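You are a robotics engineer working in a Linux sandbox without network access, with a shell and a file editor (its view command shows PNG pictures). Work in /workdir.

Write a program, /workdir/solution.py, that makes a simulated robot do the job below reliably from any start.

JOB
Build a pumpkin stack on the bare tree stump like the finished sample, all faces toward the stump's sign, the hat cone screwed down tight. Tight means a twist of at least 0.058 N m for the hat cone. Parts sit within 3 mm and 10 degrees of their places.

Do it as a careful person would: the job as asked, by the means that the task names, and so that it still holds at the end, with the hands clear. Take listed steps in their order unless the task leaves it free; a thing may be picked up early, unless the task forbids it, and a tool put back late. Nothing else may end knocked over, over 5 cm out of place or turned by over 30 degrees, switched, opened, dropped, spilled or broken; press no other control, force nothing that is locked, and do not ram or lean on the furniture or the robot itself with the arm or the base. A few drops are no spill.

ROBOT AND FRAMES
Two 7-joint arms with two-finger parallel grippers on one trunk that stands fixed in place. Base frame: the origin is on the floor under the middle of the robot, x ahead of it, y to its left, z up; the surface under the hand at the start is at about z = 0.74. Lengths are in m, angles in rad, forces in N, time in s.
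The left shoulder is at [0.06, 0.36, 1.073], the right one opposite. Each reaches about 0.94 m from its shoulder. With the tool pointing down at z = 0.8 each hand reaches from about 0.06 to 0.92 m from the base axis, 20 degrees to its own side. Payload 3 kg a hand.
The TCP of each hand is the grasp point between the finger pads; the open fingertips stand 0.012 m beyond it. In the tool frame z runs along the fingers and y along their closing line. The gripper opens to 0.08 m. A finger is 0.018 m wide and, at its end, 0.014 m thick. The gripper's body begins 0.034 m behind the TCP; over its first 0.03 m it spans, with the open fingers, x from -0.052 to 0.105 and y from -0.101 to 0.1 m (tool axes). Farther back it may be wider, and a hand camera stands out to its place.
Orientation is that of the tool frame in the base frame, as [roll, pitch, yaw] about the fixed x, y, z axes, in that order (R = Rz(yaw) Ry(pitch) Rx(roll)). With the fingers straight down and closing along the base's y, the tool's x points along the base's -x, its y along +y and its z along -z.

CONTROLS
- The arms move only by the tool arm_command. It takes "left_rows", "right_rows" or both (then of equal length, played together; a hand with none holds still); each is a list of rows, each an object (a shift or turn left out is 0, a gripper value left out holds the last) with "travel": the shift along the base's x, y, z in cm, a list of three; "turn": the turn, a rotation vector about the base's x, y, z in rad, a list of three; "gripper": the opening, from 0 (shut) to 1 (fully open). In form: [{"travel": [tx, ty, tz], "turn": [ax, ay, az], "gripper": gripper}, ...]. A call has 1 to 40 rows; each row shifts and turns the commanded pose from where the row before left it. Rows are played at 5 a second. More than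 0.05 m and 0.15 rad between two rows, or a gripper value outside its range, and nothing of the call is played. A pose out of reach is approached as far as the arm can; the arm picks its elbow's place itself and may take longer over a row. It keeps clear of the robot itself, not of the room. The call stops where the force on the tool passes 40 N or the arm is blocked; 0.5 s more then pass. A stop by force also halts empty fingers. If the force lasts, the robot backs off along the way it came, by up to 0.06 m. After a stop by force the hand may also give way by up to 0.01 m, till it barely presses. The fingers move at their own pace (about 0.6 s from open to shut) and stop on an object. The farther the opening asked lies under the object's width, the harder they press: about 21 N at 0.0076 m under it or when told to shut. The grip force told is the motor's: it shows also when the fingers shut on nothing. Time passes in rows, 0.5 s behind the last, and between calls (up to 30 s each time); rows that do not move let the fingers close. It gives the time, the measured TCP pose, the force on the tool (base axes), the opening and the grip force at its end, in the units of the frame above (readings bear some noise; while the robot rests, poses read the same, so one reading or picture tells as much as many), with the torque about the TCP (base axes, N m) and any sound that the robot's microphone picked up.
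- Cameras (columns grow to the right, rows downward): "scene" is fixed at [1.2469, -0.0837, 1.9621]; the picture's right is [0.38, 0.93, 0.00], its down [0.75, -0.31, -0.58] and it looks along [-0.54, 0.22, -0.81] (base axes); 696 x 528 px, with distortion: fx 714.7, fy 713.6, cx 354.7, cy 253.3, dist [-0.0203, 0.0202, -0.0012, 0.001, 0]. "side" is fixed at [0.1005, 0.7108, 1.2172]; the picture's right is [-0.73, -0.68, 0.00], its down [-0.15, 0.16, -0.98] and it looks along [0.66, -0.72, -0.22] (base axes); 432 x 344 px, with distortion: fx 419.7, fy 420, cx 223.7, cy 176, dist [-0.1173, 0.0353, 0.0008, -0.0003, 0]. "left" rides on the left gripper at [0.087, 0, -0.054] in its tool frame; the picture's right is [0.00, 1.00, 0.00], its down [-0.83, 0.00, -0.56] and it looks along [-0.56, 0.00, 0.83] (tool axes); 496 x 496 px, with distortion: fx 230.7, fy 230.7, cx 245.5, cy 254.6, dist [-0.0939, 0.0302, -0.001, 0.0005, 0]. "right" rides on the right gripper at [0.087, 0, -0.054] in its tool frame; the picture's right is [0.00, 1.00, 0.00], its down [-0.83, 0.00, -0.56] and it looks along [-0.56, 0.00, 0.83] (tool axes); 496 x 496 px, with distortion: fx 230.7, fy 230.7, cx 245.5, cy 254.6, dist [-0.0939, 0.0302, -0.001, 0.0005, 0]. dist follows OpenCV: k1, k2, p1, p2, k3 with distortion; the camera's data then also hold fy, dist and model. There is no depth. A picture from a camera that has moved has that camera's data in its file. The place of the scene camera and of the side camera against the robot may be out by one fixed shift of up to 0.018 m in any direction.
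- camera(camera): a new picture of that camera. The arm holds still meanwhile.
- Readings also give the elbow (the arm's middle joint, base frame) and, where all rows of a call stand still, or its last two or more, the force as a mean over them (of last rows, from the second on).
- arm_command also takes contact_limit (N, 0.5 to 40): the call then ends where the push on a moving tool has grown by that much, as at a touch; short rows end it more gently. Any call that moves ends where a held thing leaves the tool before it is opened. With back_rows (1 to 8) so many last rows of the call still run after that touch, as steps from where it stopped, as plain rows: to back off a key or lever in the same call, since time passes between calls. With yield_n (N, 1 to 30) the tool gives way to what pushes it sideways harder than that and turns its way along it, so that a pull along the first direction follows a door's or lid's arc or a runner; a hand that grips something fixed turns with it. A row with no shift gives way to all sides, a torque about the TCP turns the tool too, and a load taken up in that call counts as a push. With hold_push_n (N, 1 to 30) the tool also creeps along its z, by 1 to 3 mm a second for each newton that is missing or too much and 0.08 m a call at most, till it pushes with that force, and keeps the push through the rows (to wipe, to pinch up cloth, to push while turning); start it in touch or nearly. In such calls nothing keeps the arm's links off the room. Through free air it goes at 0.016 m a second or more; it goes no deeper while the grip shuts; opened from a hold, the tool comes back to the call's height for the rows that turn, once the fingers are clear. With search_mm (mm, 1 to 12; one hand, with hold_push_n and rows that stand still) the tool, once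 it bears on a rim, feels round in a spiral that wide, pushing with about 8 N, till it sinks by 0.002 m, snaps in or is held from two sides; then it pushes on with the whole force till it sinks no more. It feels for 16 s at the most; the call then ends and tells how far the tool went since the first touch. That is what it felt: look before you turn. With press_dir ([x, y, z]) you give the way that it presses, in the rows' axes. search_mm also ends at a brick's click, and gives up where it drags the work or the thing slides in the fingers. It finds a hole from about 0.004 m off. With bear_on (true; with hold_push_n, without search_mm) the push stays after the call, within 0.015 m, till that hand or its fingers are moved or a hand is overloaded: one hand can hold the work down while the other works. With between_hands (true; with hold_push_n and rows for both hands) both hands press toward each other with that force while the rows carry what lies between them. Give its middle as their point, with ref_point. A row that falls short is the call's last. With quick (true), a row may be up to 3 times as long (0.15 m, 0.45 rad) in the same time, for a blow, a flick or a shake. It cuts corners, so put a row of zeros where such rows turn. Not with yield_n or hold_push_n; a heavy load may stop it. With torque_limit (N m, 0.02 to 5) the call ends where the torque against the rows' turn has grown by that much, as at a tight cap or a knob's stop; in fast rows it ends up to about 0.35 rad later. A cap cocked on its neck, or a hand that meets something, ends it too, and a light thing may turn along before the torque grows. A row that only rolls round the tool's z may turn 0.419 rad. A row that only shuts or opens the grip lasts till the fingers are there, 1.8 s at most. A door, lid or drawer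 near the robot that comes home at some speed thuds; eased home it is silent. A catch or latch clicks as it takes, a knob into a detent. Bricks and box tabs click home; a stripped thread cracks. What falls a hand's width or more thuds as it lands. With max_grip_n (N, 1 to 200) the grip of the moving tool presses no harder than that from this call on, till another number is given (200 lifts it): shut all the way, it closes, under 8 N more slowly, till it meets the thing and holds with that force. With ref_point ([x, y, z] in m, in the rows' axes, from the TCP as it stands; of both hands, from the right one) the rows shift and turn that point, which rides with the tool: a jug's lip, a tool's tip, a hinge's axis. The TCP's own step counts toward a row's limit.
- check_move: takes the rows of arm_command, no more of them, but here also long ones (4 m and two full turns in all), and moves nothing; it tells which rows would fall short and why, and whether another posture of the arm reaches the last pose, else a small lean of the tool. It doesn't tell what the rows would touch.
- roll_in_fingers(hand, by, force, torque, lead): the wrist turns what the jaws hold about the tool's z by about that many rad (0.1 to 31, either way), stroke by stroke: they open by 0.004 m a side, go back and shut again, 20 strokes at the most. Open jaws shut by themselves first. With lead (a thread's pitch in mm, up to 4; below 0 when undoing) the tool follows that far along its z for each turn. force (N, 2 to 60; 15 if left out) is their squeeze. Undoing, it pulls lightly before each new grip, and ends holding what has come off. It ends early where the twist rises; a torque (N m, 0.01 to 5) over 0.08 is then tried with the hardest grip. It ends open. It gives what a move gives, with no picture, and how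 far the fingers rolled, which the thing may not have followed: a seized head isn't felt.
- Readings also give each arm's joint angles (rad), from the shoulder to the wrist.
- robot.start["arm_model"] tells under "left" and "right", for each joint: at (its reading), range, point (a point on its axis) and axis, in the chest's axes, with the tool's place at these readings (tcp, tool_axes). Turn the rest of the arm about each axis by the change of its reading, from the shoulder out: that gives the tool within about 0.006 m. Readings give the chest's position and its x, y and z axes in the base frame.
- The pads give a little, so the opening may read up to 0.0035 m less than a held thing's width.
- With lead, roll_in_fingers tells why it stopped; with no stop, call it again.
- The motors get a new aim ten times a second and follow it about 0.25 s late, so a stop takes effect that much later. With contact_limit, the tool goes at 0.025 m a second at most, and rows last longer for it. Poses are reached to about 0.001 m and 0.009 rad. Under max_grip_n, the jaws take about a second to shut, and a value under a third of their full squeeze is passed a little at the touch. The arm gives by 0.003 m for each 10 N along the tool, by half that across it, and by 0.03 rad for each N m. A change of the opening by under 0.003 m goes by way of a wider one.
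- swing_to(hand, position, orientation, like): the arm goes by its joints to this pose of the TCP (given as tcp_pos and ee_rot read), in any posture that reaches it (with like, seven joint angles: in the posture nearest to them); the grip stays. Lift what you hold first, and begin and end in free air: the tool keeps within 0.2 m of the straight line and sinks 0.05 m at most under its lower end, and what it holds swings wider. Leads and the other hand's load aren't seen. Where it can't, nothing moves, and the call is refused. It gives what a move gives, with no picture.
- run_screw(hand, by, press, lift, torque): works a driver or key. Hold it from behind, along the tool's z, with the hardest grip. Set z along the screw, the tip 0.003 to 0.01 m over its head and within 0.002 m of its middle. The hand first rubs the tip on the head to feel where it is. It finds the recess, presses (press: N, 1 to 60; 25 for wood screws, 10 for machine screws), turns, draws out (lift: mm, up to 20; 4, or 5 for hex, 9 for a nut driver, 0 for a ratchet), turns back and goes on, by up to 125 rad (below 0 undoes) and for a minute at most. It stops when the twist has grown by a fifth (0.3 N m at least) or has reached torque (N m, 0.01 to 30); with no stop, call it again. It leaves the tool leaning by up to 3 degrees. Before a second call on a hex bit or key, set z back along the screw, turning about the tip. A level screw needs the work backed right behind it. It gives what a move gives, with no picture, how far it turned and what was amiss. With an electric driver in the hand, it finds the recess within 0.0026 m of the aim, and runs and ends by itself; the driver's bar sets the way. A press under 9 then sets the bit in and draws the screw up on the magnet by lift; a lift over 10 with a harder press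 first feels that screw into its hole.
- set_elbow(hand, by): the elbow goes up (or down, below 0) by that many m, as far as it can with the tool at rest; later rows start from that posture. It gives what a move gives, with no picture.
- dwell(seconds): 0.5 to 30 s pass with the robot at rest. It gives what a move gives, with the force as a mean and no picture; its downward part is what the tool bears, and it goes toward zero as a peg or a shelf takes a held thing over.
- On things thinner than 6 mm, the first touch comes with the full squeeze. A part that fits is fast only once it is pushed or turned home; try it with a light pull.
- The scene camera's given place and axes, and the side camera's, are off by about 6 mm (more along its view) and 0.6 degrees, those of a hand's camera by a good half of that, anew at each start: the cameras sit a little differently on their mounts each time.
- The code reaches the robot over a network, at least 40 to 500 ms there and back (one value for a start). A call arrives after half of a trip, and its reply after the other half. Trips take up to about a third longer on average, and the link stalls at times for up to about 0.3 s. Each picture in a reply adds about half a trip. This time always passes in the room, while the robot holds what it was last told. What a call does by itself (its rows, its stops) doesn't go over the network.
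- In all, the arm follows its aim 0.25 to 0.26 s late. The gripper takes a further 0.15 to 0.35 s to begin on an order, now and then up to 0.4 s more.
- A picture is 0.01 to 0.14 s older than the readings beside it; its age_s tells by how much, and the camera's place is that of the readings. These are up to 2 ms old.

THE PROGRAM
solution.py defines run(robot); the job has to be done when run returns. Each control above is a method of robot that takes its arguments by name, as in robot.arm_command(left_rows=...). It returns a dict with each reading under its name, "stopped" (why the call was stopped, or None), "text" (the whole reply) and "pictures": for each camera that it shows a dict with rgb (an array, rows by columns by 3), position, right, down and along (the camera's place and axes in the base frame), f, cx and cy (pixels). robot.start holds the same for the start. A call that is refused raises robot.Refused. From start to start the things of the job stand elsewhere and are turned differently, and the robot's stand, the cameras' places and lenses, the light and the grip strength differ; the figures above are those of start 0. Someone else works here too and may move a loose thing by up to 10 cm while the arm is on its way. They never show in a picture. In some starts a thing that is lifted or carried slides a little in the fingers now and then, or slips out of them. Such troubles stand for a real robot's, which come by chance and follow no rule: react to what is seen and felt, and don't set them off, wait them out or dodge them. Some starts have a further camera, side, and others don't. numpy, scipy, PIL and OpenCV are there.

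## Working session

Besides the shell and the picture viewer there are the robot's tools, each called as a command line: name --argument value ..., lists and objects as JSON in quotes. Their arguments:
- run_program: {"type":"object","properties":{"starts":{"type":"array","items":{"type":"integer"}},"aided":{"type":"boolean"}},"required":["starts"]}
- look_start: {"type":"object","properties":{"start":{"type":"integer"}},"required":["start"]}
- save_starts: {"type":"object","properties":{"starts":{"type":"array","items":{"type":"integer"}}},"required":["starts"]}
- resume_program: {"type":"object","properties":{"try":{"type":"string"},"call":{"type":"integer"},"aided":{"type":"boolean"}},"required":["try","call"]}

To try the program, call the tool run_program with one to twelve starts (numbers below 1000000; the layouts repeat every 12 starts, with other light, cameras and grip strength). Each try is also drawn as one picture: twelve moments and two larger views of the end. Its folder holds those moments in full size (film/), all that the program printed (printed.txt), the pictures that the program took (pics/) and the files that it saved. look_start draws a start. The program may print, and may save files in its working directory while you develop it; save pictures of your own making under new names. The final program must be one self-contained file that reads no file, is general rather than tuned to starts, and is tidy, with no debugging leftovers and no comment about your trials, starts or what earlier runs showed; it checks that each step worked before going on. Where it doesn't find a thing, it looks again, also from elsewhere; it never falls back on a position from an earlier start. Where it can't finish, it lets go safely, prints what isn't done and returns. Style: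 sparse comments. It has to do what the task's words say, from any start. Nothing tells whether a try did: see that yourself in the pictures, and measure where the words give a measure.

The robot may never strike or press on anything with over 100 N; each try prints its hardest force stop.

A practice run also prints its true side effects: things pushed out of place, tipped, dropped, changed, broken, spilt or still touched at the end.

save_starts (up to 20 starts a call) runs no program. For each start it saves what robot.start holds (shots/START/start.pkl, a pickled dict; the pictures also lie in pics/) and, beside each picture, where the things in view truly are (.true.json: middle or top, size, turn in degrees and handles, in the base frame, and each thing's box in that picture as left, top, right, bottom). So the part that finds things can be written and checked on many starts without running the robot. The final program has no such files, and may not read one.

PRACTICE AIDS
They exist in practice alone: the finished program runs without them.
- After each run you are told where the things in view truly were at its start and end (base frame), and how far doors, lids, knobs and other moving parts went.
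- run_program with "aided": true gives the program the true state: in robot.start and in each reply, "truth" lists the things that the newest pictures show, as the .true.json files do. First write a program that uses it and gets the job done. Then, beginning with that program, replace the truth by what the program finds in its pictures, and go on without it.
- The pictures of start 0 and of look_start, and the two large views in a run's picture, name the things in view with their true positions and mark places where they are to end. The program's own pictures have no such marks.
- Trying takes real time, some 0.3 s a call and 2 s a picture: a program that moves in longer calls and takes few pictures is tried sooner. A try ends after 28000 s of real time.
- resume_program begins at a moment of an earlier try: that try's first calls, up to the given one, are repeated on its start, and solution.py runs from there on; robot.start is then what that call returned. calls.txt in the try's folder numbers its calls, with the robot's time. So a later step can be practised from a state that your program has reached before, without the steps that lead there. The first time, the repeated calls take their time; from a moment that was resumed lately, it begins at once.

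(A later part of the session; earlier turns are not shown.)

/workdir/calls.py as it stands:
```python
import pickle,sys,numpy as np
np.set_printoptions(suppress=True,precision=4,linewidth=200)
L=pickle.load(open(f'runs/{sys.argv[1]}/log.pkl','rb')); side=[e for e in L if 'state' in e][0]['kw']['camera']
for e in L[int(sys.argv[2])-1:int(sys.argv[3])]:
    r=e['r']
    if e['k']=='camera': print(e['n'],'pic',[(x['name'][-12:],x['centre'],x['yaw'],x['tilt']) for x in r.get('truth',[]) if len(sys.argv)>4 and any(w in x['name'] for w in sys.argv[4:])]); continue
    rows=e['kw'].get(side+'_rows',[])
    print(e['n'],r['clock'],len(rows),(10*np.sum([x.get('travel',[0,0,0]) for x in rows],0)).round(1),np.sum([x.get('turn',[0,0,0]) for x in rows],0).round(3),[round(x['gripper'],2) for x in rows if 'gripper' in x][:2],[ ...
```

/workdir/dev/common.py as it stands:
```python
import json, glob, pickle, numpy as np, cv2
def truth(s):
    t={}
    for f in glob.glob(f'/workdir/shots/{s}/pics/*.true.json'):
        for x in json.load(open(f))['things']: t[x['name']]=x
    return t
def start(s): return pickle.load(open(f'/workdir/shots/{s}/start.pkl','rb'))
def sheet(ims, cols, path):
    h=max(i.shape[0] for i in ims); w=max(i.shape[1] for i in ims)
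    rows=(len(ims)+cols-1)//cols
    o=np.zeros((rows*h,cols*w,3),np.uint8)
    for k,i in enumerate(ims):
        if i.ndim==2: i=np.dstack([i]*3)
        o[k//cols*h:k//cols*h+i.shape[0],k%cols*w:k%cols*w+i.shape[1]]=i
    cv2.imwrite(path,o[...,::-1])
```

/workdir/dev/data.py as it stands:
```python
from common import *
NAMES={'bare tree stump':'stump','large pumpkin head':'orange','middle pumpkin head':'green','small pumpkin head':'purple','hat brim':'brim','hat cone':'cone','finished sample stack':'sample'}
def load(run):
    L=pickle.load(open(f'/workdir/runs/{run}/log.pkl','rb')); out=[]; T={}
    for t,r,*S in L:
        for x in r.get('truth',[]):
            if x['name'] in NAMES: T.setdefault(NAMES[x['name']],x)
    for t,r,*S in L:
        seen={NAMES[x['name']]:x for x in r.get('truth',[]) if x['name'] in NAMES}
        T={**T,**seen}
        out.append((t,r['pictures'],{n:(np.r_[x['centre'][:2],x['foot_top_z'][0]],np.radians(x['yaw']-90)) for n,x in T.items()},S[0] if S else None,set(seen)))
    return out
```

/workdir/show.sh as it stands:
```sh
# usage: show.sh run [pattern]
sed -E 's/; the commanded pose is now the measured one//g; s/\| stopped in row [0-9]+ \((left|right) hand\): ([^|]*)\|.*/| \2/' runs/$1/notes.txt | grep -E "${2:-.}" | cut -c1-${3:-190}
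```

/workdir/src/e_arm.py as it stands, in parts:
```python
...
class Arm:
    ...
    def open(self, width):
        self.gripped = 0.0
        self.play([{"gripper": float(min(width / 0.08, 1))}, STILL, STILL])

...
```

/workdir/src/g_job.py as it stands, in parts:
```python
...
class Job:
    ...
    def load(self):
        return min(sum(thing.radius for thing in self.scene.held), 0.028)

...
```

```bash
cd /workdir && bash show.sh 012_start32 . 170 | grep -v "twist\|bear_on\|stump err.*True" | awk 'NR>0' | cut -c1-175 | head -250
```

```text
[0 0s] survey
[8 17s]      find_sample True
[8 17s]     cal [-1.5  0.7 -2.2 -0.8  5.4 -4.1] [0.8058 0.3072 0.8803]
[8 17s] place orange pumpkin
[8 17s]      orange err [0.4 0.1 0.3] yaw -0.1 tilt 0/0 True v3
[8 17s] pick orange pumpkin [ 0.6494  0.3711  0.9023  3.0543 -0.14  ]
[10 24s]   look [ 0.65  0.37  1.13  3.05 -0.14] 
[13 34s]   look [ 0.65  0.37  0.95  3.05 -0.14] 
[13 34s]      orange err [0.4 0.2 0.3] yaw -0.6 tilt 0/0 True v5
[13 34s]     cal [-1.6  0.3 -1.6 -1.7  6.1 -4.3] [0.8001 0.3073 0.8805]
[17 40s]      settle True [ 0.6 -0.1  0.2 -4.5 -1. ]
[18 43s] thread orange pumpkin
[19 45s]   call {} z 1.0371 F [0.2, 0.5, -0.3] M 0.03 | the held thing left the tool 
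[19 45s] SETBACK the fingers have lost their hold
[19 45s] recover orange pumpkin
[22 50s]   look [0.71 0.31 1.21 2.97 0.25] o
[22 50s]      orange err [-0.9 -0.6  0.5] yaw 87.7 tilt 0/0 False v1
[24 55s]   look [ 0.58  0.53  1.13  3.02 -0.2 ] 
[26 61s]   look [ 0.58  0.53  1.01  3.02 -0.2 ] 
[26 61s]      orange err [-0.8 -0.7  0.5] yaw 89.3 tilt 0/0 False v3
[28 68s]   look [ 0.76  0.28  1.13  4.53 -0.38] 
[30 72s]   look [ 0.76  0.28  1.06  4.53 -0.38] 
[30 72s]      orange err [-0.8 -0.7  0.5] yaw -0.6 tilt 0/0 True v5
[30 72s] pick orange pumpkin [ 0.6482  0.4183  0.9025  3.3161 -0.14  ]
[33 79s]   look [ 0.65  0.42  1.13  3.32 -0.14] 
[36 89s]   look [ 0.65  0.42  0.95  3.32 -0.14] 
[36 89s]      orange err [-0.8 -0.7  0.5] yaw -0.4 tilt 0/0 True v7
[36 89s]     cal [-1.4  0.2 -2.  -2.4  5.5 -5. ] [0.8001 0.3073 0.8808]
[40 96s]      settle True [ 0.8  0.2  0.3 -3.2 -1. ]
[41 98s] thread orange pumpkin
[44 109s]   look [ 0.85  0.27  1.09  3.6  -0.14] orange err [-0.7 -0.2  0.1] yaw -0.3 tilt 0/0 True v0 w 0.0546 hold [0.004  0.     0.0219] 
[44 109s]      in_hand [ 0.2 -0.1 -0. ] [-0.2  1.8 -1.2] orange err [-0.8 -0.3  0.2] yaw 0.9 tilt 0/0 True v0
[48 114s]      settle True [0.2 0.4 0.2 2.2 0. ]
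[49 117s]   call {'contact_limit': 3} z 1.0463 F [-0.1, 0.6, -0.5] M 0.01 | the force on the tool changed by as much as was asked; the commanded pose now lies on the row'
[50 133s]   call {'hold_push_n': 4, 'search_mm': 3} z 1.004 F [-2.3, -1.1, 1.5] M -0.04 | it sank and bears again, or is held from two sides 
[52 134s]   look [ 0.85  0.27  1.    3.6  -0.14] orange err [-0.9 -0.7  1. ] yaw -0.8 tilt 0/0 True v0 w 0.0546 hold [0.004  0.     0.0219] s
[54 139s] let_go
[54 139s] inspect orange pumpkin 0.003
[56 142s]   look [0.8  0.24 1.13 4.38 0.01] 
[58 148s]   look [0.83 0.23 1.04 4.38 0.01] 
[58 148s]      seat orange -0.8 paint 0.95
[58 148s] place green pumpkin
[58 148s]      green err [-0.4 -0.5  0.8] yaw -0.3 tilt 0/0 True v14
[58 148s] pick green pumpkin [ 0.6476  0.2685  0.8998  3.0543 -0.14  ]
[61 154s]   look [ 0.65  0.27  1.13  3.05 -0.14] 
[64 164s]   look [ 0.65  0.27  0.95  3.05 -0.14] 
[64 164s]      green err [-0.4 -0.3  0.8] yaw -0.1 tilt 0/0 True v16
[64 164s]     cal [-1.6  0.3 -1.7 -2.1  5.4 -4.3] [0.8001 0.3073 0.8808]
[68 172s]      settle True [-0.7 -0.1  0.5 -0.6 -2. ]
[69 174s] thread green pumpkin
[72 184s]   look [ 0.85  0.27  1.08  3.64 -0.14] green err [-0.1 -0.1  0.6] yaw -0.6 tilt 0/0 True v0 w 0.0469 hold [0.0022 0.     0.0195] 
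[72 184s]      in_hand [ 0.9 -0.1 -0.3] [-0.1  2.2 -0.6] green err [-0.8 -0.7  0.8] yaw 0.0 tilt 0/0 True v0
[76 189s]      settle True [-0.   0.6  0.2 -0.5  4. ]
[79 194s]   look [ 0.85  0.27  1.01  3.64 -0.14] green err [-0.3 -0.4  0.8] yaw -0.6 tilt 0/0 True v0 w 0.0469 hold [0.0022 0.     0.0195] s
[81 199s] let_go
[81 199s] inspect green pumpkin 0.003
[84 205s]   look [ 0.77  0.11  1.11  4.41 -0.33] 
[84 205s]      seat green -0.8 paint 0.97
[84 205s] place purple pumpkin
[84 205s]      purple err [-0.6 -0.2  1.1] yaw -0.1 tilt 0/0 True v17
[84 205s] pick purple pumpkin [ 0.5944  0.3168  0.8983  3.4907 -0.14  ]
[87 211s]   look [ 0.59  0.32  1.13  3.49 -0.14] 
[90 221s]   look [ 0.59  0.32  0.95  3.49 -0.14] 
[90 221s]      purple err [-0.6 -0.1  1.1] yaw -0.0 tilt 0/0 True v19
[90 221s]     cal [-1.6  0.2 -1.6 -2.2  5.4 -4.5] [0.8001 0.3073 0.8807]
[94 228s]      settle True [ 0.5  0.6  0.7  0.3 -3. ]
[95 231s] thread purple pumpkin
[98 242s]   look [ 0.85  0.27  1.08  3.65 -0.14] purple err [-0.7 -0.1  0.6] yaw 0.1 tilt 0/0 True v0 w 0.039 hold [0.0033 0.     0.0178] 
[98 242s]      in_hand [ 0.7 -0.2 -0.5] [0.1 2.2 0.5] purple err [-1.3 -0.7  0.9] yaw -0.4 tilt 0/0 True v0
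[102 247s]      settle True [-0.  -0.6  0.1 -1.9  7. ]
[103 249s]   call {'contact_limit': 3} z 1.0425 F [0.1, -0.1, -0.9] M -0.02 | the force on the tool changed by as much as was asked; the commanded pose now lies on the ro
[104 271s]   call {'hold_push_n': 4, 'search_mm': 3} z 1.0038 F [4.3, -2.8, 5.1] M -0.02 | None |  []
[106 272s]   look [ 0.85  0.27  1.    3.67 -0.14] purple err [-0.5 -0.7 -0. ] yaw 0.4 tilt 0/0 True v0 w 0.039 hold [0.0033 0.     0.0178] s
[108 278s] let_go
[108 278s] inspect purple pumpkin 0.003
[111 284s]   look [ 0.8   0.16  1.1   4.2  -0.12] 
[111 284s]      seat purple -0.4 paint 0.73
[111 284s] place hat brim
[111 284s]      brim err [-0.2 -0.3  0.7] yaw -0.3 tilt 0/0 True v22
[111 284s] pick hat brim [ 0.7888  0.1727  0.8998  3.927  -0.14  ]
[114 288s]   look [ 0.79  0.17  1.13  3.93 -0.14] 
[117 298s]   look [ 0.79  0.17  0.95  3.93 -0.14] 
[117 298s]      brim err [-0.3 -0.3  0.7] yaw -0.3 tilt 0/0 True v24
[117 298s]     cal [-1.6  0.4 -1.5 -1.5  5.4 -4.9] [0.8001 0.3073 0.8806]
[121 305s]      settle True [ 0.4  0.6  0.5  3.1 -3. ]
[122 307s] thread hat brim
[125 316s]   look [ 0.85  0.27  1.08  2.82 -0.14] brim err [-0.8 -0.2  1.5] yaw 0.4 tilt 0/6 True v0 w 0.028 hold [ 0.0033 -0.0001  0.0191] 
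[125 316s]      in_hand [-1.3 -0.5  1. ] [-0.  -4.4 -0.3] brim err [ 0.3 -1.1  0.7] yaw 0.7 tilt 0/6 True v0
[129 322s]      settle True [-0.1 -0.  -0.2  4.3  5. ]
[130 323s]   call {'contact_limit': 3} z 1.0585 F [0.3, 0.0, 0.2] M 0.0 | the force on the tool changed by as much as was asked; the commanded pose now lies on the row's 
[131 328s]   call {'hold_push_n': 4, 'search_mm': 3} z 1.0344 F [0.8, 0.0, 0.0] M -0.01 | it sank and bears again, or is held from two sides 
[133 329s]   look [ 0.85  0.27  1.03  2.82 -0.13] brim err [-0.6 -0.3  0.9] yaw 0.4 tilt 0/6 True v0 w 0.0279 hold [ 0.0033 -0.0001  0.0191] s
[135 334s] let_go
[135 334s] inspect hat brim 0.003
[138 341s]   look [ 0.8   0.22  1.09  4.17 -0.16] 
[138 341s]      seat brim -0.2 paint 0.87
[138 341s] place hat cone
[138 341s]      cone err [-0.1 -1.   0.6] yaw -6.0 tilt 0/0 True v26
[138 341s] pick hat cone [0.7159 0.393  0.8986 1.0472 0.14  ]
[140 349s]   look [0.72 0.39 1.13 1.05 0.14] 
[143 359s]   look [0.72 0.39 0.95 1.05 0.14] 
[143 359s]      cone err [-0.1 -0.6  0.6] yaw -6.0 tilt 0/0 True v28
[143 359s]     cal [-1.6  0.4 -1.4 -1.5  5.7 -4.6] [0.8001 0.3073 0.8807]
[147 366s]      settle True [0.3 0.8 0.1 0.  0. ]
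[148 367s] thread hat cone
[151 378s]   look [0.85 0.27 1.08 0.19 0.14] cone err [0.4 0.1 1. ] yaw -12.1 tilt 0/4 True v0 w 0.0272 hold [-0.0033  0.      0.0178] 
[151 378s]      in_hand [ 0.2 -0.1 -0. ] [ 0.  -0.5 -0. ] cone err [0.6 0.2 1.1] yaw -12.1 tilt 0/4 True v0
[155 383s]      settle True [-0.4 -0.5  0.7  1.8  1. ]
[156 384s]   call {'contact_limit': 3} z 1.0568 F [-0.7, 1.1, 0.5] M 0.01 | the force on the tool changed by as much as was asked; the commanded pose now lies on the row'
[157 387s]   call {'hold_push_n': 4, 'search_mm': 3} z 1.0499 F [0.0, 0.0, 1.0] M 0.0 | it sank and bears again, or is held from two sides 
[158 388s]   call {'contact_limit': 4} z 1.0499 F [-0.5, -0.1, 0.1] M 0.01 | the force on the tool changed by as much as was asked; the commanded pose now lies on the row
[159 388s]   look [0.85 0.27 1.05 0.18 0.14] cone err [-0.4 -0.   0.8] yaw -11.5 tilt 0/0 True v0 w 0.0272 hold [-0.0033  0.      0.0178] s
[161 392s] let_go
[161 392s] inspect hat cone 0.0075
[164 403s]   look [0.8  0.19 1.1  4.28 0.03] 
[164 403s]      seat cone 4.4 paint 1.0
[164 403s] screw
[167 409s]   look [ 0.84  0.27  1.1   4.19 -0.28] 
[183 426s]      settle True [-0.1  0.1 -1.1  0.2  6. ]
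[185 432s]   call {'torque_limit': 0.116, 'hold_push_n': 12} z 1.0493 F [2.6, -1.6, 11.1] M 0.0 | None |  []
[191 443s]      settle True [0.5 0.3 0.4 4.1 1. ]
[193 449s]   call {'torque_limit': 0.116, 'hold_push_n': 12} z 1.0494 F [-1.1, -1.6, 12.6] M -0.02 | None |  []
[199 460s]      settle True [ 0.1 -0.2 -0.6 -5.2  4. ]
[201 466s]   call {'torque_limit': 0.116, 'hold_push_n': 12} z 1.048 F [-0.6, 0.9, 12.3] M -0.01 | None |  []
[207 477s]      settle True [-0.1 -0.4 -0.2  3.  -1. ]
[209 484s]   call {'torque_limit': 0.116, 'hold_push_n': 12} z 1.0487 F [2.2, 1.5, 11.4] M 0.01 | None |  []
[215 495s]      settle True [ 0.1 -0.7  0.1 -0.1 -6. ]
[217 501s]   call {'torque_limit': 0.116, 'hold_push_n': 12} z 1.0483 F [-0.2, 1.5, 11.3] M 0.01 | None |  []
[223 512s]      settle True [0.1 0.6 0.4 1.4 1. ]
[225 518s]   call {'torque_limit': 0.116, 'hold_push_n': 12} z 1.0478 F [0.8, -0.8, 11.2] M 0.01 | None |  []
[231 530s]      settle True [-0.9  0.3 -0.4 -1.2  4. ]
[233 536s]   call {'torque_limit': 0.116, 'hold_push_n': 12} z 1.0465 F [-1.9, -0.2, 11.3] M -0.02 | None |  []
[236 544s]      settle False [-0.3 -0.3  3.8 -6.   3. ]
[238 550s]   call {'torque_limit': 0.116, 'hold_push_n': 12} z 1.0506 F [3.0, 0.9, 12.5] M -0.01 | None |  []
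[244 561s]      settle True [ 0.3  0.4 -0.1  5.6 -3. ]
[246 567s]   call {'torque_limit': 0.116, 'hold_push_n': 12} z 1.0466 F [0.1, -0.2, 11.0] M -0.02 | None |  []
[252 578s]      settle True [ 0.4 -0.6 -0.1  0.6 -3. ]
[254 584s]   call {'torque_limit': 0.116, 'hold_push_n': 12} z 1.0457 F [-2.7, 0.3, 12.0] M 0.0 | None |  []
[260 595s]      settle True [0.5 0.4 0.1 6.  1. ]
[262 600s]   call {'torque_limit': 0.116, 'hold_push_n': 12} z 1.0463 F [-1.1, -0.3, 1.0] M 0.03 | the torque grew by the amount asked 
[262 600s] tighten [ 0.8506  0.2726  1.0503  1.8326 -0.28  ] -0.008333333333333335
[346 684s]      settle True [-0.4 -0.   0.8  0.4  1. ]
[348 687s]   call {'torque_limit': 0.116, 'hold_push_n': 12} z 1.0469 F [1.0, -1.3, 0.6] M -0.01 | the torque grew by the amount asked 
[348 687s] tighten [ 0.8506  0.2726  1.0503  1.8326 -0.28  ] -0.008333333333333335
[446 777s]   call {'torque_limit': 0.116, 'hold_push_n': 12} z 1.0449 F [-1.2, 1.1, 0.1] M 0.05 | the torque grew by the amount asked 
[446 777s] tighten [ 0.8506  0.2726  1.0503  1.8326 -0.28  ] -0.008333333333333335
[532 856s]   call {'torque_limit': 0.116, 'hold_push_n': 12} z 1.0436 F [-1.6, 0.4, -0.7] M -0.01 | the torque grew by the amount asked 
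[532 856s] tighten [ 0.8506  0.2726  1.0503  1.8326 -0.28  ] -0.008333333333333335
[616 934s]   call {} z 1.0378 F [-0.7, 1.7, 1.1] M 0.03 | the held thing left the tool 
[616 934s] SETBACK the fingers have lost their hold
[616 934s] recover hat cone
[619 939s]   look [0.71 0.31 1.21 2.97 0.25] s
[619 939s] inspect hat cone 0.0075
[622 945s]   look [ 0.84  0.19  1.13  3.71 -0.4 ] s
[622 945s]      stump err [-12.6 -13.9   0.7] yaw 152.0 tilt 0/0 False v1
[622 945s]      seat cone 7.4 paint 0.83
[622 945s] screw
[625 951s]   look [ 0.84  0.24  1.1   4.1  -0.28] 
[625 951s]      stump err [ -9.5 -11.9   0.7] yaw 152.0 tilt 0/0 False v2
[638 964s]   call {'contact_limit': 4} z 1.0687 F [-0.9, -1.3, 0.8] M -0.01 | the force on the tool changed by as much as was asked; the commanded pose now lies on the ro
[638 964s]      settle False [-2.  -0.3 18.4 -0.8  2. ]
[638 964s] SETBACK the hand met something at the hat cone
[638 964s] recover hat cone
[641 970s]   look [0.71 0.31 1.21 2.97 0.25] s
[641 970s] inspect hat cone 0.0075
[644 979s]   look [ 0.86  0.23  1.12 -0.1   0.35] 
[644 979s]      stump err [-12.5  -7.3   0.7] yaw 152.0 tilt 0/0 False v2
[644 979s]      seat cone 3.7 paint 0.75
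[644 979s] screw
[647 990s]   look [ 0.84  0.25  1.1   4.1  -0.28] 
[647 990s]      stump err [ -9.5 -11.    0.7] yaw 152.0 tilt 0/0 False v3
[663 1007s]      settle True [ 0.1 -0.8 -0.   0.2 -1. ]
[664 1009s] SETBACK the fingers missed the hat cone
[664 1009s] recover hat cone
[667 1014s]   look [0.71 0.31 1.21 2.97 0.25] s
[667 1014s] inspect hat cone 0.0075
[669 1021s]   look [0.86 0.21 1.15 0.03 0.35] 
[669 1021s]      stump err [-10.1  -6.8   0.7] yaw 152.0 tilt 0/0 False v2
[669 1021s]      seat cone -13.7 paint 1.0
[671 1026s]   look [ 0.81  0.3   1.16  1.78 -0.37] 
[671 1026s]      seat cone 0.1 paint 0.97
[671 1026s] screw
[674 1035s]   look [ 0.86  0.26  1.1   4.1  -0.4 ] 
[687 1048s]   call {'contact_limit': 4} z 1.0895 F [-0.1, -0.5, -0.3] M 0.01 | the force on the tool changed by as much as was asked; the commanded pose now lies on the r
[687 1048s]      settle False [-8.1  1.9 39.2 -2.7 -3. ]
[687 1048s] SETBACK the hand met something at the hat cone
[687 1048s] recover hat cone
[690 1053s]   look [0.71 0.31 1.21 2.97 0.25] s
[690 1053s] inspect hat cone 0.0075
[692 1057s]   look [0.76 0.18 1.16 3.58 0.02] 
[692 1057s]      seat cone 0.3 paint 1.0
[692 1057s] screw
[695 1063s]   look [ 0.86  0.25  1.1   4.1  -0.4 ] 
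[711 1080s]      settle True [ 0.8  0.1 -0.8  6.5 -4. ]
[713 1083s]   call {'torque_limit': 0.116, 'hold_push_n': 12} z 1.0478 F [-1.0, -0.7, 0.5] M -0.06 | the torque grew by the amount asked 
[713 1083s] tighten [ 0.8653  0.2542  1.0503  1.9199 -0.4   ] 0.0
[823 1184s]   call {'torque_limit': 0.116, 'hold_push_n': 12} z 1.0457 F [-0.8, 1.4, -0.3] M 0.08 | the torque grew by the amount asked 
[823 1184s] tighten [ 0.8653  0.2542  1.0503  1.9199 -0.4   ] 0.0
[945 1295s]   call {'torque_limit': 0.116, 'hold_push_n': 12} z 1.0442 F [-2.0, 0.9, 0.7] M -0.02 | the torque grew by the amount asked 
[945 1295s] tighten [ 0.8653  0.2542  1.0503  1.9199 -0.4   ] 0.0
[973 1327s]      settle True [-0.2  0.   0.5  1.8 -3. ]
[975 1333s]   call {'torque_limit': 0.116, 'hold_push_n': 12} z 1.0481 F [-1.1, 0.5, 1.4] M 0.06 | the torque grew by the amount asked 
[975 1333s] tighten [ 0.8653  0.2542  1.0503  1.9199 -0.4   ] 0.0
[995 1358s]      settle True [-0.2 -0.4  0.7 -4.7 -1. ]
[997 1361s]   call {'torque_limit': 0.116, 'hold_push_n': 12} z 1.048 F [-0.9, 0.0, 0.1] M 0.01 | the torque grew by the amount asked 
[997 1361s] tighten [ 0.8653  0.2542  1.0503  1.9199 -0.4   ] 0.0
[1113 1468s]   call {'torque_limit': 0.116, 'hold_push_n': 12} z 1.0457 F [-1.4, 1.1, 0.4] M 0.01 | the torque grew by the amount asked 
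[1113 1468s] tighten [ 0.8653  0.2542  1.0503  1.9199 -0.4   ] 0.0
[1241 1584s]   call {'torque_limit': 0.116, 'hold_push_n': 12} z 1.0439 F [-0.9, 0.2, -0.3] M -0.03 | the torque grew by the amount asked 
[1241 1584s] tighten [ 0.8653  0.2542  1.0503  1.9199 -0.4   ] 0.0
[1296 1641s]   call {'contact_limit': 4} z 1.0524 F [2.1, -1.5, -0.8] M 0.02 | the force on the tool changed by as much as was asked; the commanded pose now lies on the r
[1296 1641s]      settle False [-0.   0.3  3.1 -1.   1. ]
[1298 1647s]   call {'torque_limit': 0.116, 'hold_push_n': 12} z 1.0514 F [-3.6, -5.1, 13.1] M 0.09 | None |  []
[1304 1659s]      settle True [-0.1  0.1  0.1  1.4 -0. ]
[1306 1664s]   call {'torque_limit': 0.116, 'hold_push_n': 12} z 1.0471 F [-5.7, -0.8, 12.3] M 0.05 | None |  []
[1309 1672s]      settle False [1.4 1.  3.8 0.3 2. ]
[1311 1678s]   call {'torque_limit': 0.116, 'hold_push_n': 12} z 1.0493 F [-1.8, 1.4, -0.5] M 0.06 | the torque grew by the amount asked 
[1311 1678s] tighten [ 0.8653  0.2542  1.0503  1.9199 -0.4   ] 0.0
[1345 1716s]      settle True [-0.3 -0.2 -0.6  8.4 -0. ]
[1347 1719s]   call {'torque_limit': 0.116, 'hold_push_n': 12} z 1.0459 F [-1.6, -0.5, 1.0] M -0.07 | the torque grew by the amount asked 
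[1347 1719s] tighten [ 0.8653  0.2542  1.0503  1.9199 -0.4   ] 0.0
[1451 1814s]   call {'torque_limit': 0.116, 'hold_push_n': 12} z 1.0441 F [1.3, 0.4, -0.1] M 0.02 | the torque grew by the amount asked 
[1451 1814s] tighten [ 0.8653  0.2542  1.0503  1.9199 -0.4   ] 0.0
[1466 1830s] inspect hat cone
[1467 1834s] SETBACK the arm was stopped on its way
[1467 1834s] recover hat cone
[1470 1838s]   look [0.71 0.31 1.21 2.97 0.25] s
[1470 1838s] inspect hat cone 0.0075
[1472 1842s]   look [ 0.74  0.13  1.22  3.1  -0.32] 
[1472 1842s]      seat cone 0.5 paint 1.0
[1472 1842s] screw
[1475 1849s]   look [ 0.87  0.25  1.1   3.93 -0.4 ] 
[1491 1866s]      settle True [ 0.2  0.6  0.7  0.  -2. ]
[1493 1869s]   call {'torque_limit': 0.116, 'hold_push_n': 12} z 1.0496 F [-1.4, -0.1, 0.8] M 0.04 | the torque grew by the amount asked 
[1493 1869s] tighten [ 0.877   0.2537  1.0503  2.0944 -0.4   ] -0.006666666666666666
[1615 1982s] inspect hat cone
[1616 1985s] SETBACK the arm was stopped on its way
[1616 1985s] recover hat cone
[1619 1990s]   look [0.71 0.31 1.21 2.97 0.25] s
[1619 1990s] inspect hat cone 0.0075
[1621 1994s]   look [ 0.79  0.18  1.21  3.25 -0.26] 
[1621 1994s]      seat cone -0.2 paint 1.0
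[1621 1994s] screw
[1624 2000s]   look [ 0.87  0.25  1.1   3.93 -0.4 ] 
[1640 2017s]      settle True [-0.4  0.3 -0.2 -3.2 -3. ]
[1642 2021s]   call {'torque_limit': 0.116, 'hold_push_n': 12} z 1.0488 F [-0.9, 0.5, 0.9] M -0.11 | the torque grew by the amount asked 
[1642 2021s] tighten [ 0.8786  0.2515  1.0503  2.0944 -0.4   ] -0.0058333333333333345
[1657 2037s] inspect hat cone
[1658 2041s] SETBACK the arm was stopped on its way
[1658 2041s] recover hat cone
```

```bash
cd /workdir && python calls.py 012_start32 1465 1468; python - <<'E'
import pickle
L=pickle.load(open('/workdir/runs/012_start32/log.pkl','rb'))
print(L[1466]['r']['text'][:1500]); print(L[1465]['r']['left_joint angles'])
E
for s in 24 25 26 28 29 30 31 33 34 35; do echo "== $s"; bash show.sh 012_start$s "SETBACK|seat |search_mm|settle False|set_down|roll_up|put_away|Trace" 130 | sed -E "s/\{'hold_push_n': 4, 'search_mm': 3\}/search/"| cut -c1-100; done
```

```text
1465 1828.2 1 [0 0 0] [0 0 0] [] [] [0.8677, 0.2577, 1.0438] [3.14, 0.431, 2.74] 0.0272 [0.2, 2.7, 10.6] 0.08 
1466 1830.3 3 [0 0 0] [0 0 0] [0.65] [] [0.8677, 0.2577, 1.0438] [3.138, 0.431, 2.738] 0.0522 [-0.6, -0.1, -0.3] 0.03 
1467 1833.6 12 [-95.6 -72.2 160.8] [0.038 0.281 0.546] [] [] [0.7705, 0.1843, 1.1952] [-3.141, 0.133, -3.002] 0.0522 [-0.1, -0.1, -0.1] 0.0 
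1468 1835.3 3 [0 0 0] [0 0 0] [0.85] [] [0.7705, 0.1843, 1.1952] [-3.141, 0.133, -3.002] 0.0682 [0.6, -1.1, -0.4] -0.03 
clock: 1833.6
left_tcp_pos: [0.7705, 0.1843, 1.1952]
left_ee_rot: [-3.141, 0.133, -3.002]
left_force: [-0.1, -0.1, -0.1]
left_moment: [-0.01, 0.01, 0.0]
left_width: 0.0522
left_grasp_force: 0.1
left_joint angles: [0.192, 0.56, 0.105, 0.984, -0.11, 1.478, 0.421]
left_elbow: [0.2918, 0.3064, 1.2974]
right_tcp_pos: [0.3603, -0.3935, 1.2535]
right_ee_rot: [-3.142, 0.0, 3.141]
right_force: [-0.2, -0.2, 0.2]
right_moment: [0.03, 0.01, -0.01]
right_width: 0.0802
right_grasp_force: 0.0
right_joint angles: [0.19, -0.801, -0.183, 2.292, -0.133, 1.642, 0.052]
right_elbow: [-0.105, -0.4065, 1.3548]
left joints allow a turn about the tool's z of: [4.189, -1.745]
chest position: [-0.0002, -0.0, 1.073]
chest axes: [[1.0, 0.0, 0.0], [0.0, 1.0, 0.0], [0.0, 0.0, 1.0]]
[-0.051, 0.695, 0.225, 1.274, -0.026, 0.77, -0.293]
== 24
[29 80s] set_down stump [0.7442 0.2431 0.8796]
[56 151s]   call search z 0.9664 F [2.5, 1.9, 0.6] M 0.01 | None |  []
[63 164s]      seat orange -0.8 paint 1.0
[83 231s]   call search z 1.0043 F [4.6, -2.9, 4.4] M 0.0 | None |  []
[90 243s]      seat green -1.1 paint 1.0
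[110 293s]   call search z 1.0287 F [0.6, 0.1, 1.1] M -0.06 | it sank and bears again, or is held fr
[117 305s]      seat purple -0.4 paint 0.73
[129 333s] SETBACK the fingers have lost their hold
[156 396s]   call search z 1.031 F [-1.3, -0.1, 1.3] M 0.03 | it sank and bears again, or is held fr
[162 404s]      seat brim -0.1 paint 0.97
[186 455s]      seat cone 2.5 paint 1.0
[371 716s]      settle False [ 0.8  0.1 -4.   3.5  2. ]
[949 1245s]      seat cone -0.4 paint 1.0
== 25
[19 45s] SETBACK the fingers have lost their hold
[53 118s]      seat orange -0.5 paint 0.98
[79 178s]      seat green -0.6 paint 0.95
[99 237s]   call search z 1.0041 F [-1.1, 2.1, 0.0] M 0.01 | it sank and bears again, or is held fro
[106 249s]      seat purple -0.4 paint 0.82
[126 312s]   call search z 1.032 F [-3.4, -1.7, 3.9] M 0.0 | None |  []
[132 324s]      seat brim -0.0 paint 0.92
[141 345s] set_down stump [0.7085 0.267  0.8804]
[168 405s]   call search z 1.049 F [-0.6, -0.7, 0.8] M -0.01 | it sank and bears again, or is held f
[174 414s]      seat cone 2.5 paint 0.98
[202 465s]      settle False [ 0.2  0.3 -3.2  1.5  0. ]
[211 491s]      settle False [-0.5  0.  -3.4 -7.5 -2. ]
[219 516s]      settle False [ 0.1  0.2 -2.6  5.6 -4. ]
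[228 542s]      settle False [-0.2  0.  -3.4 -5.5  2. ]
[381 704s]      settle False [ 0.2  0.3 -4.  -5.5  2. ]
[878 1179s]      seat cone -0.2 paint 1.0
== 26
[32 86s]   call search z 1.0043 F [0.7, 2.2, 0.3] M 0.0 | it sank and bears again, or is held from t
[40 100s]      seat orange -0.4 paint 0.98
[46 115s] SETBACK the green pumpkin is not where it was
[69 186s]   call search z 1.0039 F [2.5, -1.0, 3.9] M 0.01 | None |  []
[76 197s]      seat green -1.2 paint 1.0
[102 252s]      seat purple -0.5 paint 0.8
[122 311s]   call search z 1.0318 F [-3.5, -2.4, 6.8] M 0.01 | None |  []
[128 320s]      seat brim -0.3 paint 0.92
[152 369s]      seat cone 3.1 paint 1.0
[1493 1674s]      seat cone -0.2 paint 1.0
== 28
[17 45s] SETBACK the orange pumpkin is not where it was
[46 105s]      seat orange -0.3 paint 0.95
[72 176s]   call search z 1.0038 F [-0.2, 0.3, -0.4] M 0.02 | it sank and bears again, or is held fr
[79 188s]      seat green -0.4 paint 0.98
[105 242s]      seat purple 0.0 paint 0.78
[131 294s]      seat brim 0.3 paint 0.73
[155 342s]      seat cone 3.6 paint 1.0
[192 416s]      settle False [-0.3  0.7 -3.   0.1  0. ]
[210 467s]      settle False [ 0.1 -0.2 -2.7  0.1  5. ]
[551 777s]      seat cone -0.0 paint 1.0
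== 29
[45 118s]      seat orange -0.7 paint 0.98
[71 180s]      seat green -1.6 paint 0.97
[91 233s]   call search z 1.0038 F [-0.4, -0.3, 0.0] M -0.02 | it sank and bears again, or is held f
[97 243s]      seat purple -1.1 paint 0.75
[117 309s]   call search z 1.0335 F [3.5, -2.0, 5.1] M -0.01 | None |  []
[123 320s]      seat brim 0.1 paint 0.92
[147 376s]      seat cone 2.6 paint 1.0
[1364 1828s]      seat cone -0.8 paint 1.0
== 30
[31 80s]   call search z 1.0038 F [-1.7, 0.6, 5.2] M 0.0 | None |  []
[39 95s]      seat orange -0.8 paint 0.98
[59 145s]   call search z 1.0038 F [-0.5, 0.3, 0.5] M 0.01 | it sank and bears again, or is held fro
[66 156s]      seat green -0.4 paint 0.98
[86 209s]   call search z 1.0062 F [0.1, 0.2, 0.9] M 0.01 | it sank and bears again, or is held from
[93 220s]      seat purple -0.6 paint 0.77
[118 277s]      seat brim -0.1 paint 0.95
[143 329s]      seat cone 3.8 paint 0.93
[1203 1408s]      seat cone 0.4 paint 0.97
== 31
[46 128s]      seat orange 0.1 paint 0.95
[67 192s]   call search z 1.0039 F [2.6, -0.9, 6.0] M 0.02 | None |  []
[75 208s]      seat green 0.6 paint 0.92
[101 268s]      seat purple 0.3 paint 0.83
[127 331s]      seat brim 0.5 paint 0.95
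[146 382s]   call search z 1.0504 F [-0.1, -0.9, 0.2] M 0.0 | it sank and bears again, or is held fr
[152 395s]      seat cone 2.6 paint 1.0
[1792 2383s]      seat cone -1.2 paint 0.97
== 33
[41 94s]      seat orange -1.3 paint 1.0
[61 154s]   call search z 1.0038 F [-1.4, 0.5, 4.0] M -0.03 | None |  []
[68 168s]      seat green -0.6 paint 0.92
[74 183s] SETBACK the purple pumpkin is not where it was
[102 257s]   call search z 1.0042 F [2.0, 1.6, -0.5] M -0.04 | it sank and bears again, or is held f
[108 266s]      seat purple -0.9 paint 0.72
[117 288s] set_down stump [0.7184 0.2871 0.881 ]
[118 290s] SETBACK the fingers have lost their hold
[134 328s] set_down stump [0.7173 0.2871 0.881 ]
[167 394s]      seat brim -0.7 paint 0.93
[186 455s]   call search z 1.0547 F [1.7, -1.2, 3.7] M -0.02 | None |  []
[192 468s]      seat cone 2.4 paint 1.0
[243 590s]      settle False [ 0.5 -0.1  3.9  0.3 -4. ]
[852 1145s]      seat cone 0.3 paint 1.0
== 34
[59 169s]      seat orange 0.8 paint 0.95
[79 228s]   call search z 1.0045 F [1.3, 2.2, 0.9] M -0.01 | it sank and bears again, or is held fro
[86 244s]      seat green -0.2 paint 0.95
[106 296s]   call search z 1.0334 F [-1.1, -0.5, 0.3] M 0.04 | it sank and bears again, or is held f
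[112 305s]      seat purple 1.8 paint 0.82
[139 371s]      seat brim 1.5 paint 0.95
[158 433s]   call search z 1.0522 F [0.1, 3.7, 3.9] M 0.0 | None |  []
[164 444s]      seat cone -0.3 paint 1.0
[706 1078s]      seat cone -4.3 paint 0.93
[708 1083s]      seat cone -0.5 paint 1.0
== 35
[54 136s]      seat orange -0.5 paint 0.95
[74 192s]   call search z 1.0444 F [2.8, 0.2, 4.0] M -0.02 | None |  []
[77 211s]   call search z 1.044 F [-3.3, 1.2, 4.5] M -0.05 | None |  []
[80 222s]   call search z 1.0038 F [0.8, 0.3, -0.1] M -0.02 | it sank and bears again, or is held fr
[87 235s]      seat green 1.6 paint 0.98
[107 293s]   call search z 1.0049 F [0.2, 2.5, 0.1] M -0.01 | it sank and bears again, or is held fr
[114 306s]      seat purple 0.5 paint 0.77
[126 333s] SETBACK the fingers have lost their hold
[153 405s]   call search z 1.0334 F [2.2, -3.8, 4.7] M 0.01 | None |  []
[159 416s]      seat brim 0.5 paint 0.87
[178 465s]   call search z 1.0511 F [1.1, 1.1, 0.0] M -0.02 | it sank and bears again, or is held fr
[184 477s]      seat cone -0.4 paint 0.98
[770 1060s]      seat cone -0.7 paint 1.0
```

```bash
cd /workdir && bash show.sh 012_start33 . 160 | sed -n '/place hat brim/,/\] screw/p' | grep -v twist | cut -c1-160; python calls.py 012_start33 116 121 stump
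```

```text
[108 266s] place hat brim
[108 266s]      stump err [0.4 0.1 1. ] yaw 0.5 tilt 0/0 True v2
[108 266s]      brim err [1.9 0.2 1. ] yaw -0.4 tilt 0/0 True v24
[108 266s]      stump err [0.4 0.1 1. ] yaw 0.5 tilt 0/0 True v2
[108 266s] pick stump [0.7484 0.2571 1.041  0.     0.    ]
[112 280s]   look [0.75 0.26 1.09 0.   0.  ] 
[112 280s]      stump err [0.4 0.1 1. ] yaw 0.5 tilt 0/0 True v3
[112 280s]     cal [ 2.9 -0.5 -3.2  1.3 -0.1 -5.6] [0.7315 0.3075 0.881 ]
[116 287s]      settle True [0.5 0.2 0.  0.  0. ]
[117 288s] set_down stump [0.7184 0.2871 0.881 ]
[118 290s] SETBACK the fingers have lost their hold
[118 290s] recover hat brim
[121 298s]   look [0.69 0.31 1.21 2.96 0.25] s
[121 298s]      stump err [-0.3  0.1  1. ] yaw 132.0 tilt 0/0 False v1
[123 302s]   look [ 0.6   0.29  1.13  3.42 -0.35] 
[125 306s]   look [ 0.6   0.29  1.06  3.42 -0.35] 
[125 306s]      stump err [-0.6  0.1  1. ] yaw 0.6 tilt 0/0 True v3
[125 306s]      brim err [1.5 0.4 1. ] yaw 0.2 tilt 0/0 True v28
[125 306s]      stump err [-0.7  0.1  1. ] yaw 0.7 tilt 0/0 True v3
[125 306s] pick stump [0.7473 0.2571 1.041  0.     0.    ]
[129 319s]   look [0.75 0.26 1.09 0.   0.  ] 
[129 319s]      stump err [0.3 0.2 1. ] yaw 0.7 tilt 0/0 True v4
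[129 319s]     cal [ 3.  -0.4 -3.4  1.4 -0.4 -5.4] [0.7315 0.3075 0.8811]
[133 326s]      settle True [-0.7 -0.3  0.4  5.   2. ]
[134 328s] set_down stump [0.7173 0.2871 0.881 ]
[139 337s] let_go
[141 344s]   look [0.69 0.31 1.21 2.96 0.25] s
[141 344s]      stump err [0.4 0.3 1.1] yaw 1.7 tilt 0/0 True v1
[141 344s]      brim err [1.6 0.4 1.1] yaw -0.2 tilt 0/0 True v30
[141 344s]      stump err [0.4 0.3 1.1] yaw 1.7 tilt 0/0 True v1
[141 344s] pick hat brim [ 0.8806  0.3194  0.9002  3.7525 -0.14  ]
[144 349s]   look [ 0.83  0.32  1.13  3.75 -0.14] 
[147 359s]   look [ 0.88  0.32  0.95  3.75 -0.14] 
[147 359s]      brim err [1.4 0.3 1.1] yaw -0.2 tilt 0/0 True v32
[147 359s]     cal [ 2.8 -0.4 -3.1  1.4  0.1 -6. ] [0.7315 0.3075 0.8811]
[151 366s]      settle True [-0.2 -0.7  2.2 -0.5 -3. ]
[152 368s] thread hat brim
[152 368s]      stump err [0.9 0.2 1.1] yaw 1.7 tilt 0/0 True v2
[155 377s]   look [ 0.72  0.29  1.09  3.64 -0.14] brim err [0.4 0.2 1.3] yaw -0.4 tilt 0/0 True v0 w 0.0278 hold [0.0032 0.0001 0.0227] 
[155 377s]      in_hand [-0.6  0.5  0.7] [-0.1  0.7 -0.7] brim err [0.8 1.  0.6] yaw 0.3 tilt 0/0 True v0
[155 377s]      stump err [0.9 0.3 1.1] yaw 1.7 tilt 0/0 True v3
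[159 382s]      settle True [ 0.3 -0.4  2.5 -0.5  3. ]
[162 386s]   look [ 0.72  0.29  1.04  3.65 -0.14] brim err [1.2 0.1 1.3] yaw -0.5 tilt 0/0 True v0 w 0.0278 hold [0.0032 0.0001 0.0227] s
[164 390s] let_go
[164 390s] inspect hat brim 0.003
[167 394s]   look [ 0.72  0.24  1.13  3.73 -0.15] 
[167 394s]      stump err [0.9 0.2 1.1] yaw -0.3 tilt 0/0 True v2
[167 394s]      seat brim -0.7 paint 0.93
[167 394s] place hat cone
[167 394s]      stump err [0.9 0.3 1.1] yaw -0.2 tilt 0/0 True v2
[167 394s]      cone err [0.4 0.1 1.1] yaw 14.0 tilt 0/0 True v34
[167 394s]      stump err [0.9 0.3 1.1] yaw -0.2 tilt 0/0 True v2
[167 394s] pick hat cone [0.8094 0.1751 0.8991 0.     0.    ]
[169 403s]   look [0.79 0.18 1.13 0.   0.  ] 
[172 413s]   look [0.81 0.18 0.95 0.   0.  ] 
[172 413s]      cone err [0.4 0.1 1.1] yaw 14.0 tilt 0/0 True v36
[172 413s]     cal [ 2.7 -0.5 -3.   1.   0.4 -6.1] [0.7315 0.3075 0.8811]
[176 420s]      settle True [-0.1  0.   4.4  0.  -3. ]
[177 421s] thread hat cone
[177 421s]      stump err [1.  0.2 1.1] yaw -0.2 tilt 0/0 True v4
[180 430s]   look [ 0.72  0.29  1.09 -0.21 -0.  ] cone err [ 0.8 -0.6  1.2] yaw -10.0 tilt 0/0 True v0 w 0.0273 hold [ 0.0002 -0.      0.0224] 
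[180 430s]      in_hand [-0.6 -0.3 -0.1] [-0.  -0.8  0.8] cone err [ 0.3 -0.2  1.3] yaw -10.8 tilt 0/0 True v0
[180 430s]      stump err [0.9 0.3 1.1] yaw -0.1 tilt 0/0 True v5
[184 435s]      settle True [ 0.   0.2  4.6  0.4 -1. ]
[185 437s]   call {'contact_limit': 3} z 1.0606 F [-0.7, -0.3, -0.2] M -0.02 | the force on the tool changed by as much as was asked; the commanded pose now lie
[186 455s]   call {'hold_push_n': 4, 'search_mm': 3} z 1.0547 F [1.7, -1.2, 3.7] M -0.02 | None |  []
[187 456s]   call {'contact_limit': 4} z 1.055 F [1.2, -0.1, -0.1] M 0.0 | the force on the tool changed by as much as was asked; the commanded pose now lies on
[188 456s]   look [ 0.72  0.29  1.06 -0.22  0.  ] cone err [ 0.5 -0.3  0.6] yaw -8.4 tilt 0/1 True v0 w 0.0267 hold [ 0.0002 -0.      0.0224] s
[190 460s] let_go
[190 460s] inspect hat cone 0.0075
[192 468s]   look [ 0.64  0.16  1.21  3.55 -0.04] 
[192 468s]      stump err [0.5 1.2 1.1] yaw 1.4 tilt 0/0 True v2
[192 468s]      seat cone 2.4 paint 1.0
[192 468s] screw
116 286.7 2 [ 0.3  0.1 -4.4] [0. 0. 0.] [] ['contac'] [0.749, 0.2573, 1.041] [3.138, 0.0, 0.0] 0.0298 [-0.5, -0.6, 0.1] -0.01 
117 288.5 3 [0 0 0] [0 0 0] [0] [] [0.749, 0.2569, 1.0411] [3.138, 0.0, 0.0] 0.0053 [-0.8, -2.3, 0.2] 0.0 
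118 290.2 5 [ 0.  0. 12.] [0. 0. 0.] [] [] [0.7489, 0.2578, 1.0529] [3.138, 0.0, 0.0] 0.0002 [0.5, 0.0, 0.5] -0.02 
119 291.6 3 [0 0 0] [0 0 0] [0.2] [] [0.7489, 0.2579, 1.0528] [3.138, 0.0, 0.0] 0.0161 [0.1, -0.5, 0.4] -0.03 
120 298.0 29 [-57.1  51.7 159.8] [ 0.168 -0.015  2.964] [] [] [0.6917, 0.3078, 1.2149] [-3.141, -0.253, 2.964] 0.0161 [-0.2, -0.7, 0.3] -0.01 
121 pic [('e tree stump', [0.748, 0.257, 0.959], -42.0, 0)]
```

```bash
cd /workdir && bash show.sh 012_start34 . 160 | sed -n '/place hat cone/,/tighten/p' | grep -v twist | cut -c1-160; python calls.py 012_start34 164 164 stump cone;  python calls.py 012_start34 706 708 stump cone; bash show.sh 012_start34 "cal "; cat dev/lib.py dev/v1.py
```

```text
[139 371s] place hat cone
[139 371s]      stump err [-0.8 -0.7  1.4] yaw 0.5 tilt 0/0 True v2
[139 371s]      cone err [-0.1 -0.1  1.4] yaw -5.0 tilt 0/0 True v28
[139 371s]      stump err [-0.8 -0.7  1.4] yaw 0.5 tilt 0/0 True v2
[139 371s] pick hat cone [ 0.6579 -0.2531  0.8994  3.5779 -0.14  ]
[141 377s]   look [ 0.66 -0.25  1.13  3.58 -0.14] 
[144 388s]   look [ 0.66 -0.25  0.95  3.58 -0.14] 
[144 388s]      cone err [-0.1 -0.   1.4] yaw -5.0 tilt 0/0 True v30
[144 388s]     cal [-2.   2.6 10.7  2.   5.7 -5.1] [ 0.6248 -0.2717  0.8818]
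[148 395s]      settle True [ 0.2  0.2  1.1  5.3 -1. ]
[149 397s] thread hat cone
[149 397s]      stump err [-0.8 -0.7  1.8] yaw 0.5 tilt 0/0 True v2
[152 408s]   look [ 0.5  -0.42  1.08  3.42 -0.14] cone err [-0.4 -0.2  2.2] yaw 0.2 tilt 0/0 True v0 w 0.0274 hold [ 0.0028 -0.      0.0189] 
[152 408s]      in_hand [ 0.6  0.2 -1. ] [ 0.1 -0.7  0.5] cone err [-1.1 -0.2  3. ] yaw -0.2 tilt 0/0 True v0
[152 408s]      stump err [-0.6 -0.6  1.8] yaw 0.2 tilt 0/0 True v3
[156 413s]      settle True [ -0.4   0.3   1.6   2.4 -11. ]
[157 415s]   call {'contact_limit': 3} z 1.0578 F [-0.9, -1.5, -0.2] M -0.01 | the force on the tool changed by as much as was asked; the commanded pose now lie
[158 433s]   call {'hold_push_n': 4, 'search_mm': 3} z 1.0522 F [0.1, 3.7, 3.9] M 0.0 | None |  []
[159 434s]   call {'contact_limit': 4} z 1.0522 F [-0.5, 2.2, 0.9] M 0.02 | the force on the tool changed by as much as was asked; the commanded pose now lies o
[160 434s]   look [ 0.51 -0.42  1.05  3.41 -0.14] cone err [-0.7 -0.1  1.1] yaw 2.2 tilt 0/1 True v0 w 0.0273 hold [ 0.0028 -0.      0.0189] s
[162 438s] let_go
[162 438s] inspect hat cone 0.0075
[164 444s]   look [ 0.57 -0.41  1.2   5.78 -0.2 ] 
[164 444s]      stump err [-0.4  0.1  1.8] yaw 0.9 tilt 0/0 True v2
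[164 444s]      seat cone -0.3 paint 1.0
[164 444s] screw
[167 451s]   look [ 0.51 -0.42  1.1   6.37  0.  ] 
[167 451s]      stump err [-0.5  0.1  1.8] yaw 0.6 tilt 0/0 True v3
[183 468s]      settle True [-0.3  0.6  0.2 -0.3 -1. ]
[185 479s]   call {'torque_limit': 0.116, 'hold_push_n': 12} z 1.0504 F [-1.3, -1.7, 12.5] M 0.02 | None |  []
[192 495s]      settle True [-0.1 -0.2 -3.2  4.7  0. ]
[194 506s]   call {'torque_limit': 0.116, 'hold_push_n': 12} z 1.0461 F [-1.0, 1.0, 11.5] M 0.01 | None |  []
[201 522s]      settle True [ 0.8 -0.2 -4.5 -0.3 -0. ]
[203 532s]   call {'torque_limit': 0.116, 'hold_push_n': 12} z 1.0442 F [-4.4, 1.5, 11.9] M 0.01 | None |  []
[210 549s]      settle True [-0.5  0.2 -3.5 -7.3 -2. ]
[212 559s]   call {'torque_limit': 0.116, 'hold_push_n': 12} z 1.0441 F [-3.8, -2.7, 12.3] M 0.02 | None |  []
[219 576s]      settle True [ 0.7  0.2 -3.8 -1.3  0. ]
[221 585s]   call {'torque_limit': 0.116, 'hold_push_n': 12} z 1.0434 F [-1.4, -1.4, 0.3] M 0.03 | the torque grew by the amount asked 
[221 585s] tighten [ 0.5055 -0.4209  1.0514  1.1345  0.    ] -0.0041666666666666675
164 pic [('e tree stump', [0.506, -0.421, 0.959], 91.0, 0), ('hat cone', [0.506, -0.421, 1.056], -11.0, 0)]
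706 pic [('e tree stump', [0.509, -0.423, 0.959], 40.0, 0), ('hat cone', [0.509, -0.423, 1.052], -102.0, 0)]
707 1082.7 15 [-87.7  72.8  -0.6] [0.033 0.212 1.123] [] [] [0.5284, -0.3224, 1.1875] [-3.14, 0.245, 0.407] 0.0522 [0.4, -0.5, 0.3] -0.03 
708 pic [('e tree stump', [0.509, -0.423, 0.959], 40.0, 0), ('hat cone', [0.509, -0.423, 1.052], -102.0, 0)]
[8 19s]     cal [-1.7  1.3 10.5 -0.7  2.7  2.5] [ 0.6208 -0.2997  0.8803]
[39 125s]     cal [-2.   2.2 11.   1.1  5.6 -5.1] [ 0.6248 -0.2717  0.8813]
[65 187s]     cal [-2.   2.2 11.1  1.8  5.6 -5.1] [ 0.6248 -0.2717  0.8811]
[92 261s]     cal [-2.1  2.2 11.   1.3  5.8 -5.2] [ 0.6248 -0.2717  0.8814]
[119 328s]     cal [-2.   2.5 10.8  2.2  5.7 -5.5] [ 0.6248 -0.2717  0.8814]
[144 388s]     cal [-2.   2.6 10.7  2.   5.7 -5.1] [ 0.6248 -0.2717  0.8818]
import glob
for _f in sorted(glob.glob('/workdir/src/[a-y]_*.py')): exec(compile(open(_f).read(),_f,'exec'))
from data import load,NAMES
from common import truth,start,sheet,pickle
np.set_printoptions(suppress=True,linewidth=200)
def hview(l,mount):
    side,p=list(l[1].items())[0]; S=l[3]
    return View(p,mount,Frame(S[side+'_tcp_pos'],Rot.from_euler('xyz',S[side+'_ee_rot']).as_matrix()),S[side+'_width'])
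def logs(pat):
    for d in sorted(glob.glob(f'/workdir/runs/{pat}/log.pkl')):
        yield d.split('/')[-2],pickle.load(open(d,'rb'))
def eview(e):
    side=e['kw']['camera']; S=e['state']
    return View(e['r']['pictures'][side],e['mount'].copy(),Frame(S[side+'_tcp_pos'],Rot.from_euler('xyz',S[side+'_ee_rot']).as_matrix()),S[side+'_width'])
def etruth(e): return {NAMES[x['name']]:x for x in e['r'].get('truth',[]) if x['name'] in NAMES}
def short(t): return t.name.replace('hat ','').split()[0]
def tscene(e,T=None):
    """scene from truth"""
    T=T or etruth(e); sc=Scene()
    for t in list(sc.loose)+[sc.sample]:
        x=T.get(short(t))
        if x: t.frame=Frame(np.array(x['centre'])-UP*{'stump':.079,'sample':.099}.get(t.name,t.height/2)).facing(np.radians(x['yaw']-90))
        if short(t) in e['held']: sc.assign(t,sc.held)
        if short(t) in e['built']: sc.assign(t,sc.built)
    return sc
from lib import *
import sys
run=sys.argv[1]; ns=[int(a) for a in sys.argv[2:]]
for name,L in logs(run):
    ims=[]
    for e in L:
        if e['k']=='camera' and e['n'] in ns:
            im=e['r']['pictures'][e['kw']['camera']]['rgb'].copy()
            cv2.putText(im,str(e['n']),(5,20),0,0.7,(255,0,0),2)
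            ims.append(im)
            print(e['n'],{k:(x['centre'],x['yaw'],x['tilt']) for k,x in etruth(e).items()})
    sheet(ims,min(3,len(ims)),'/workdir/dev/o.png')
```

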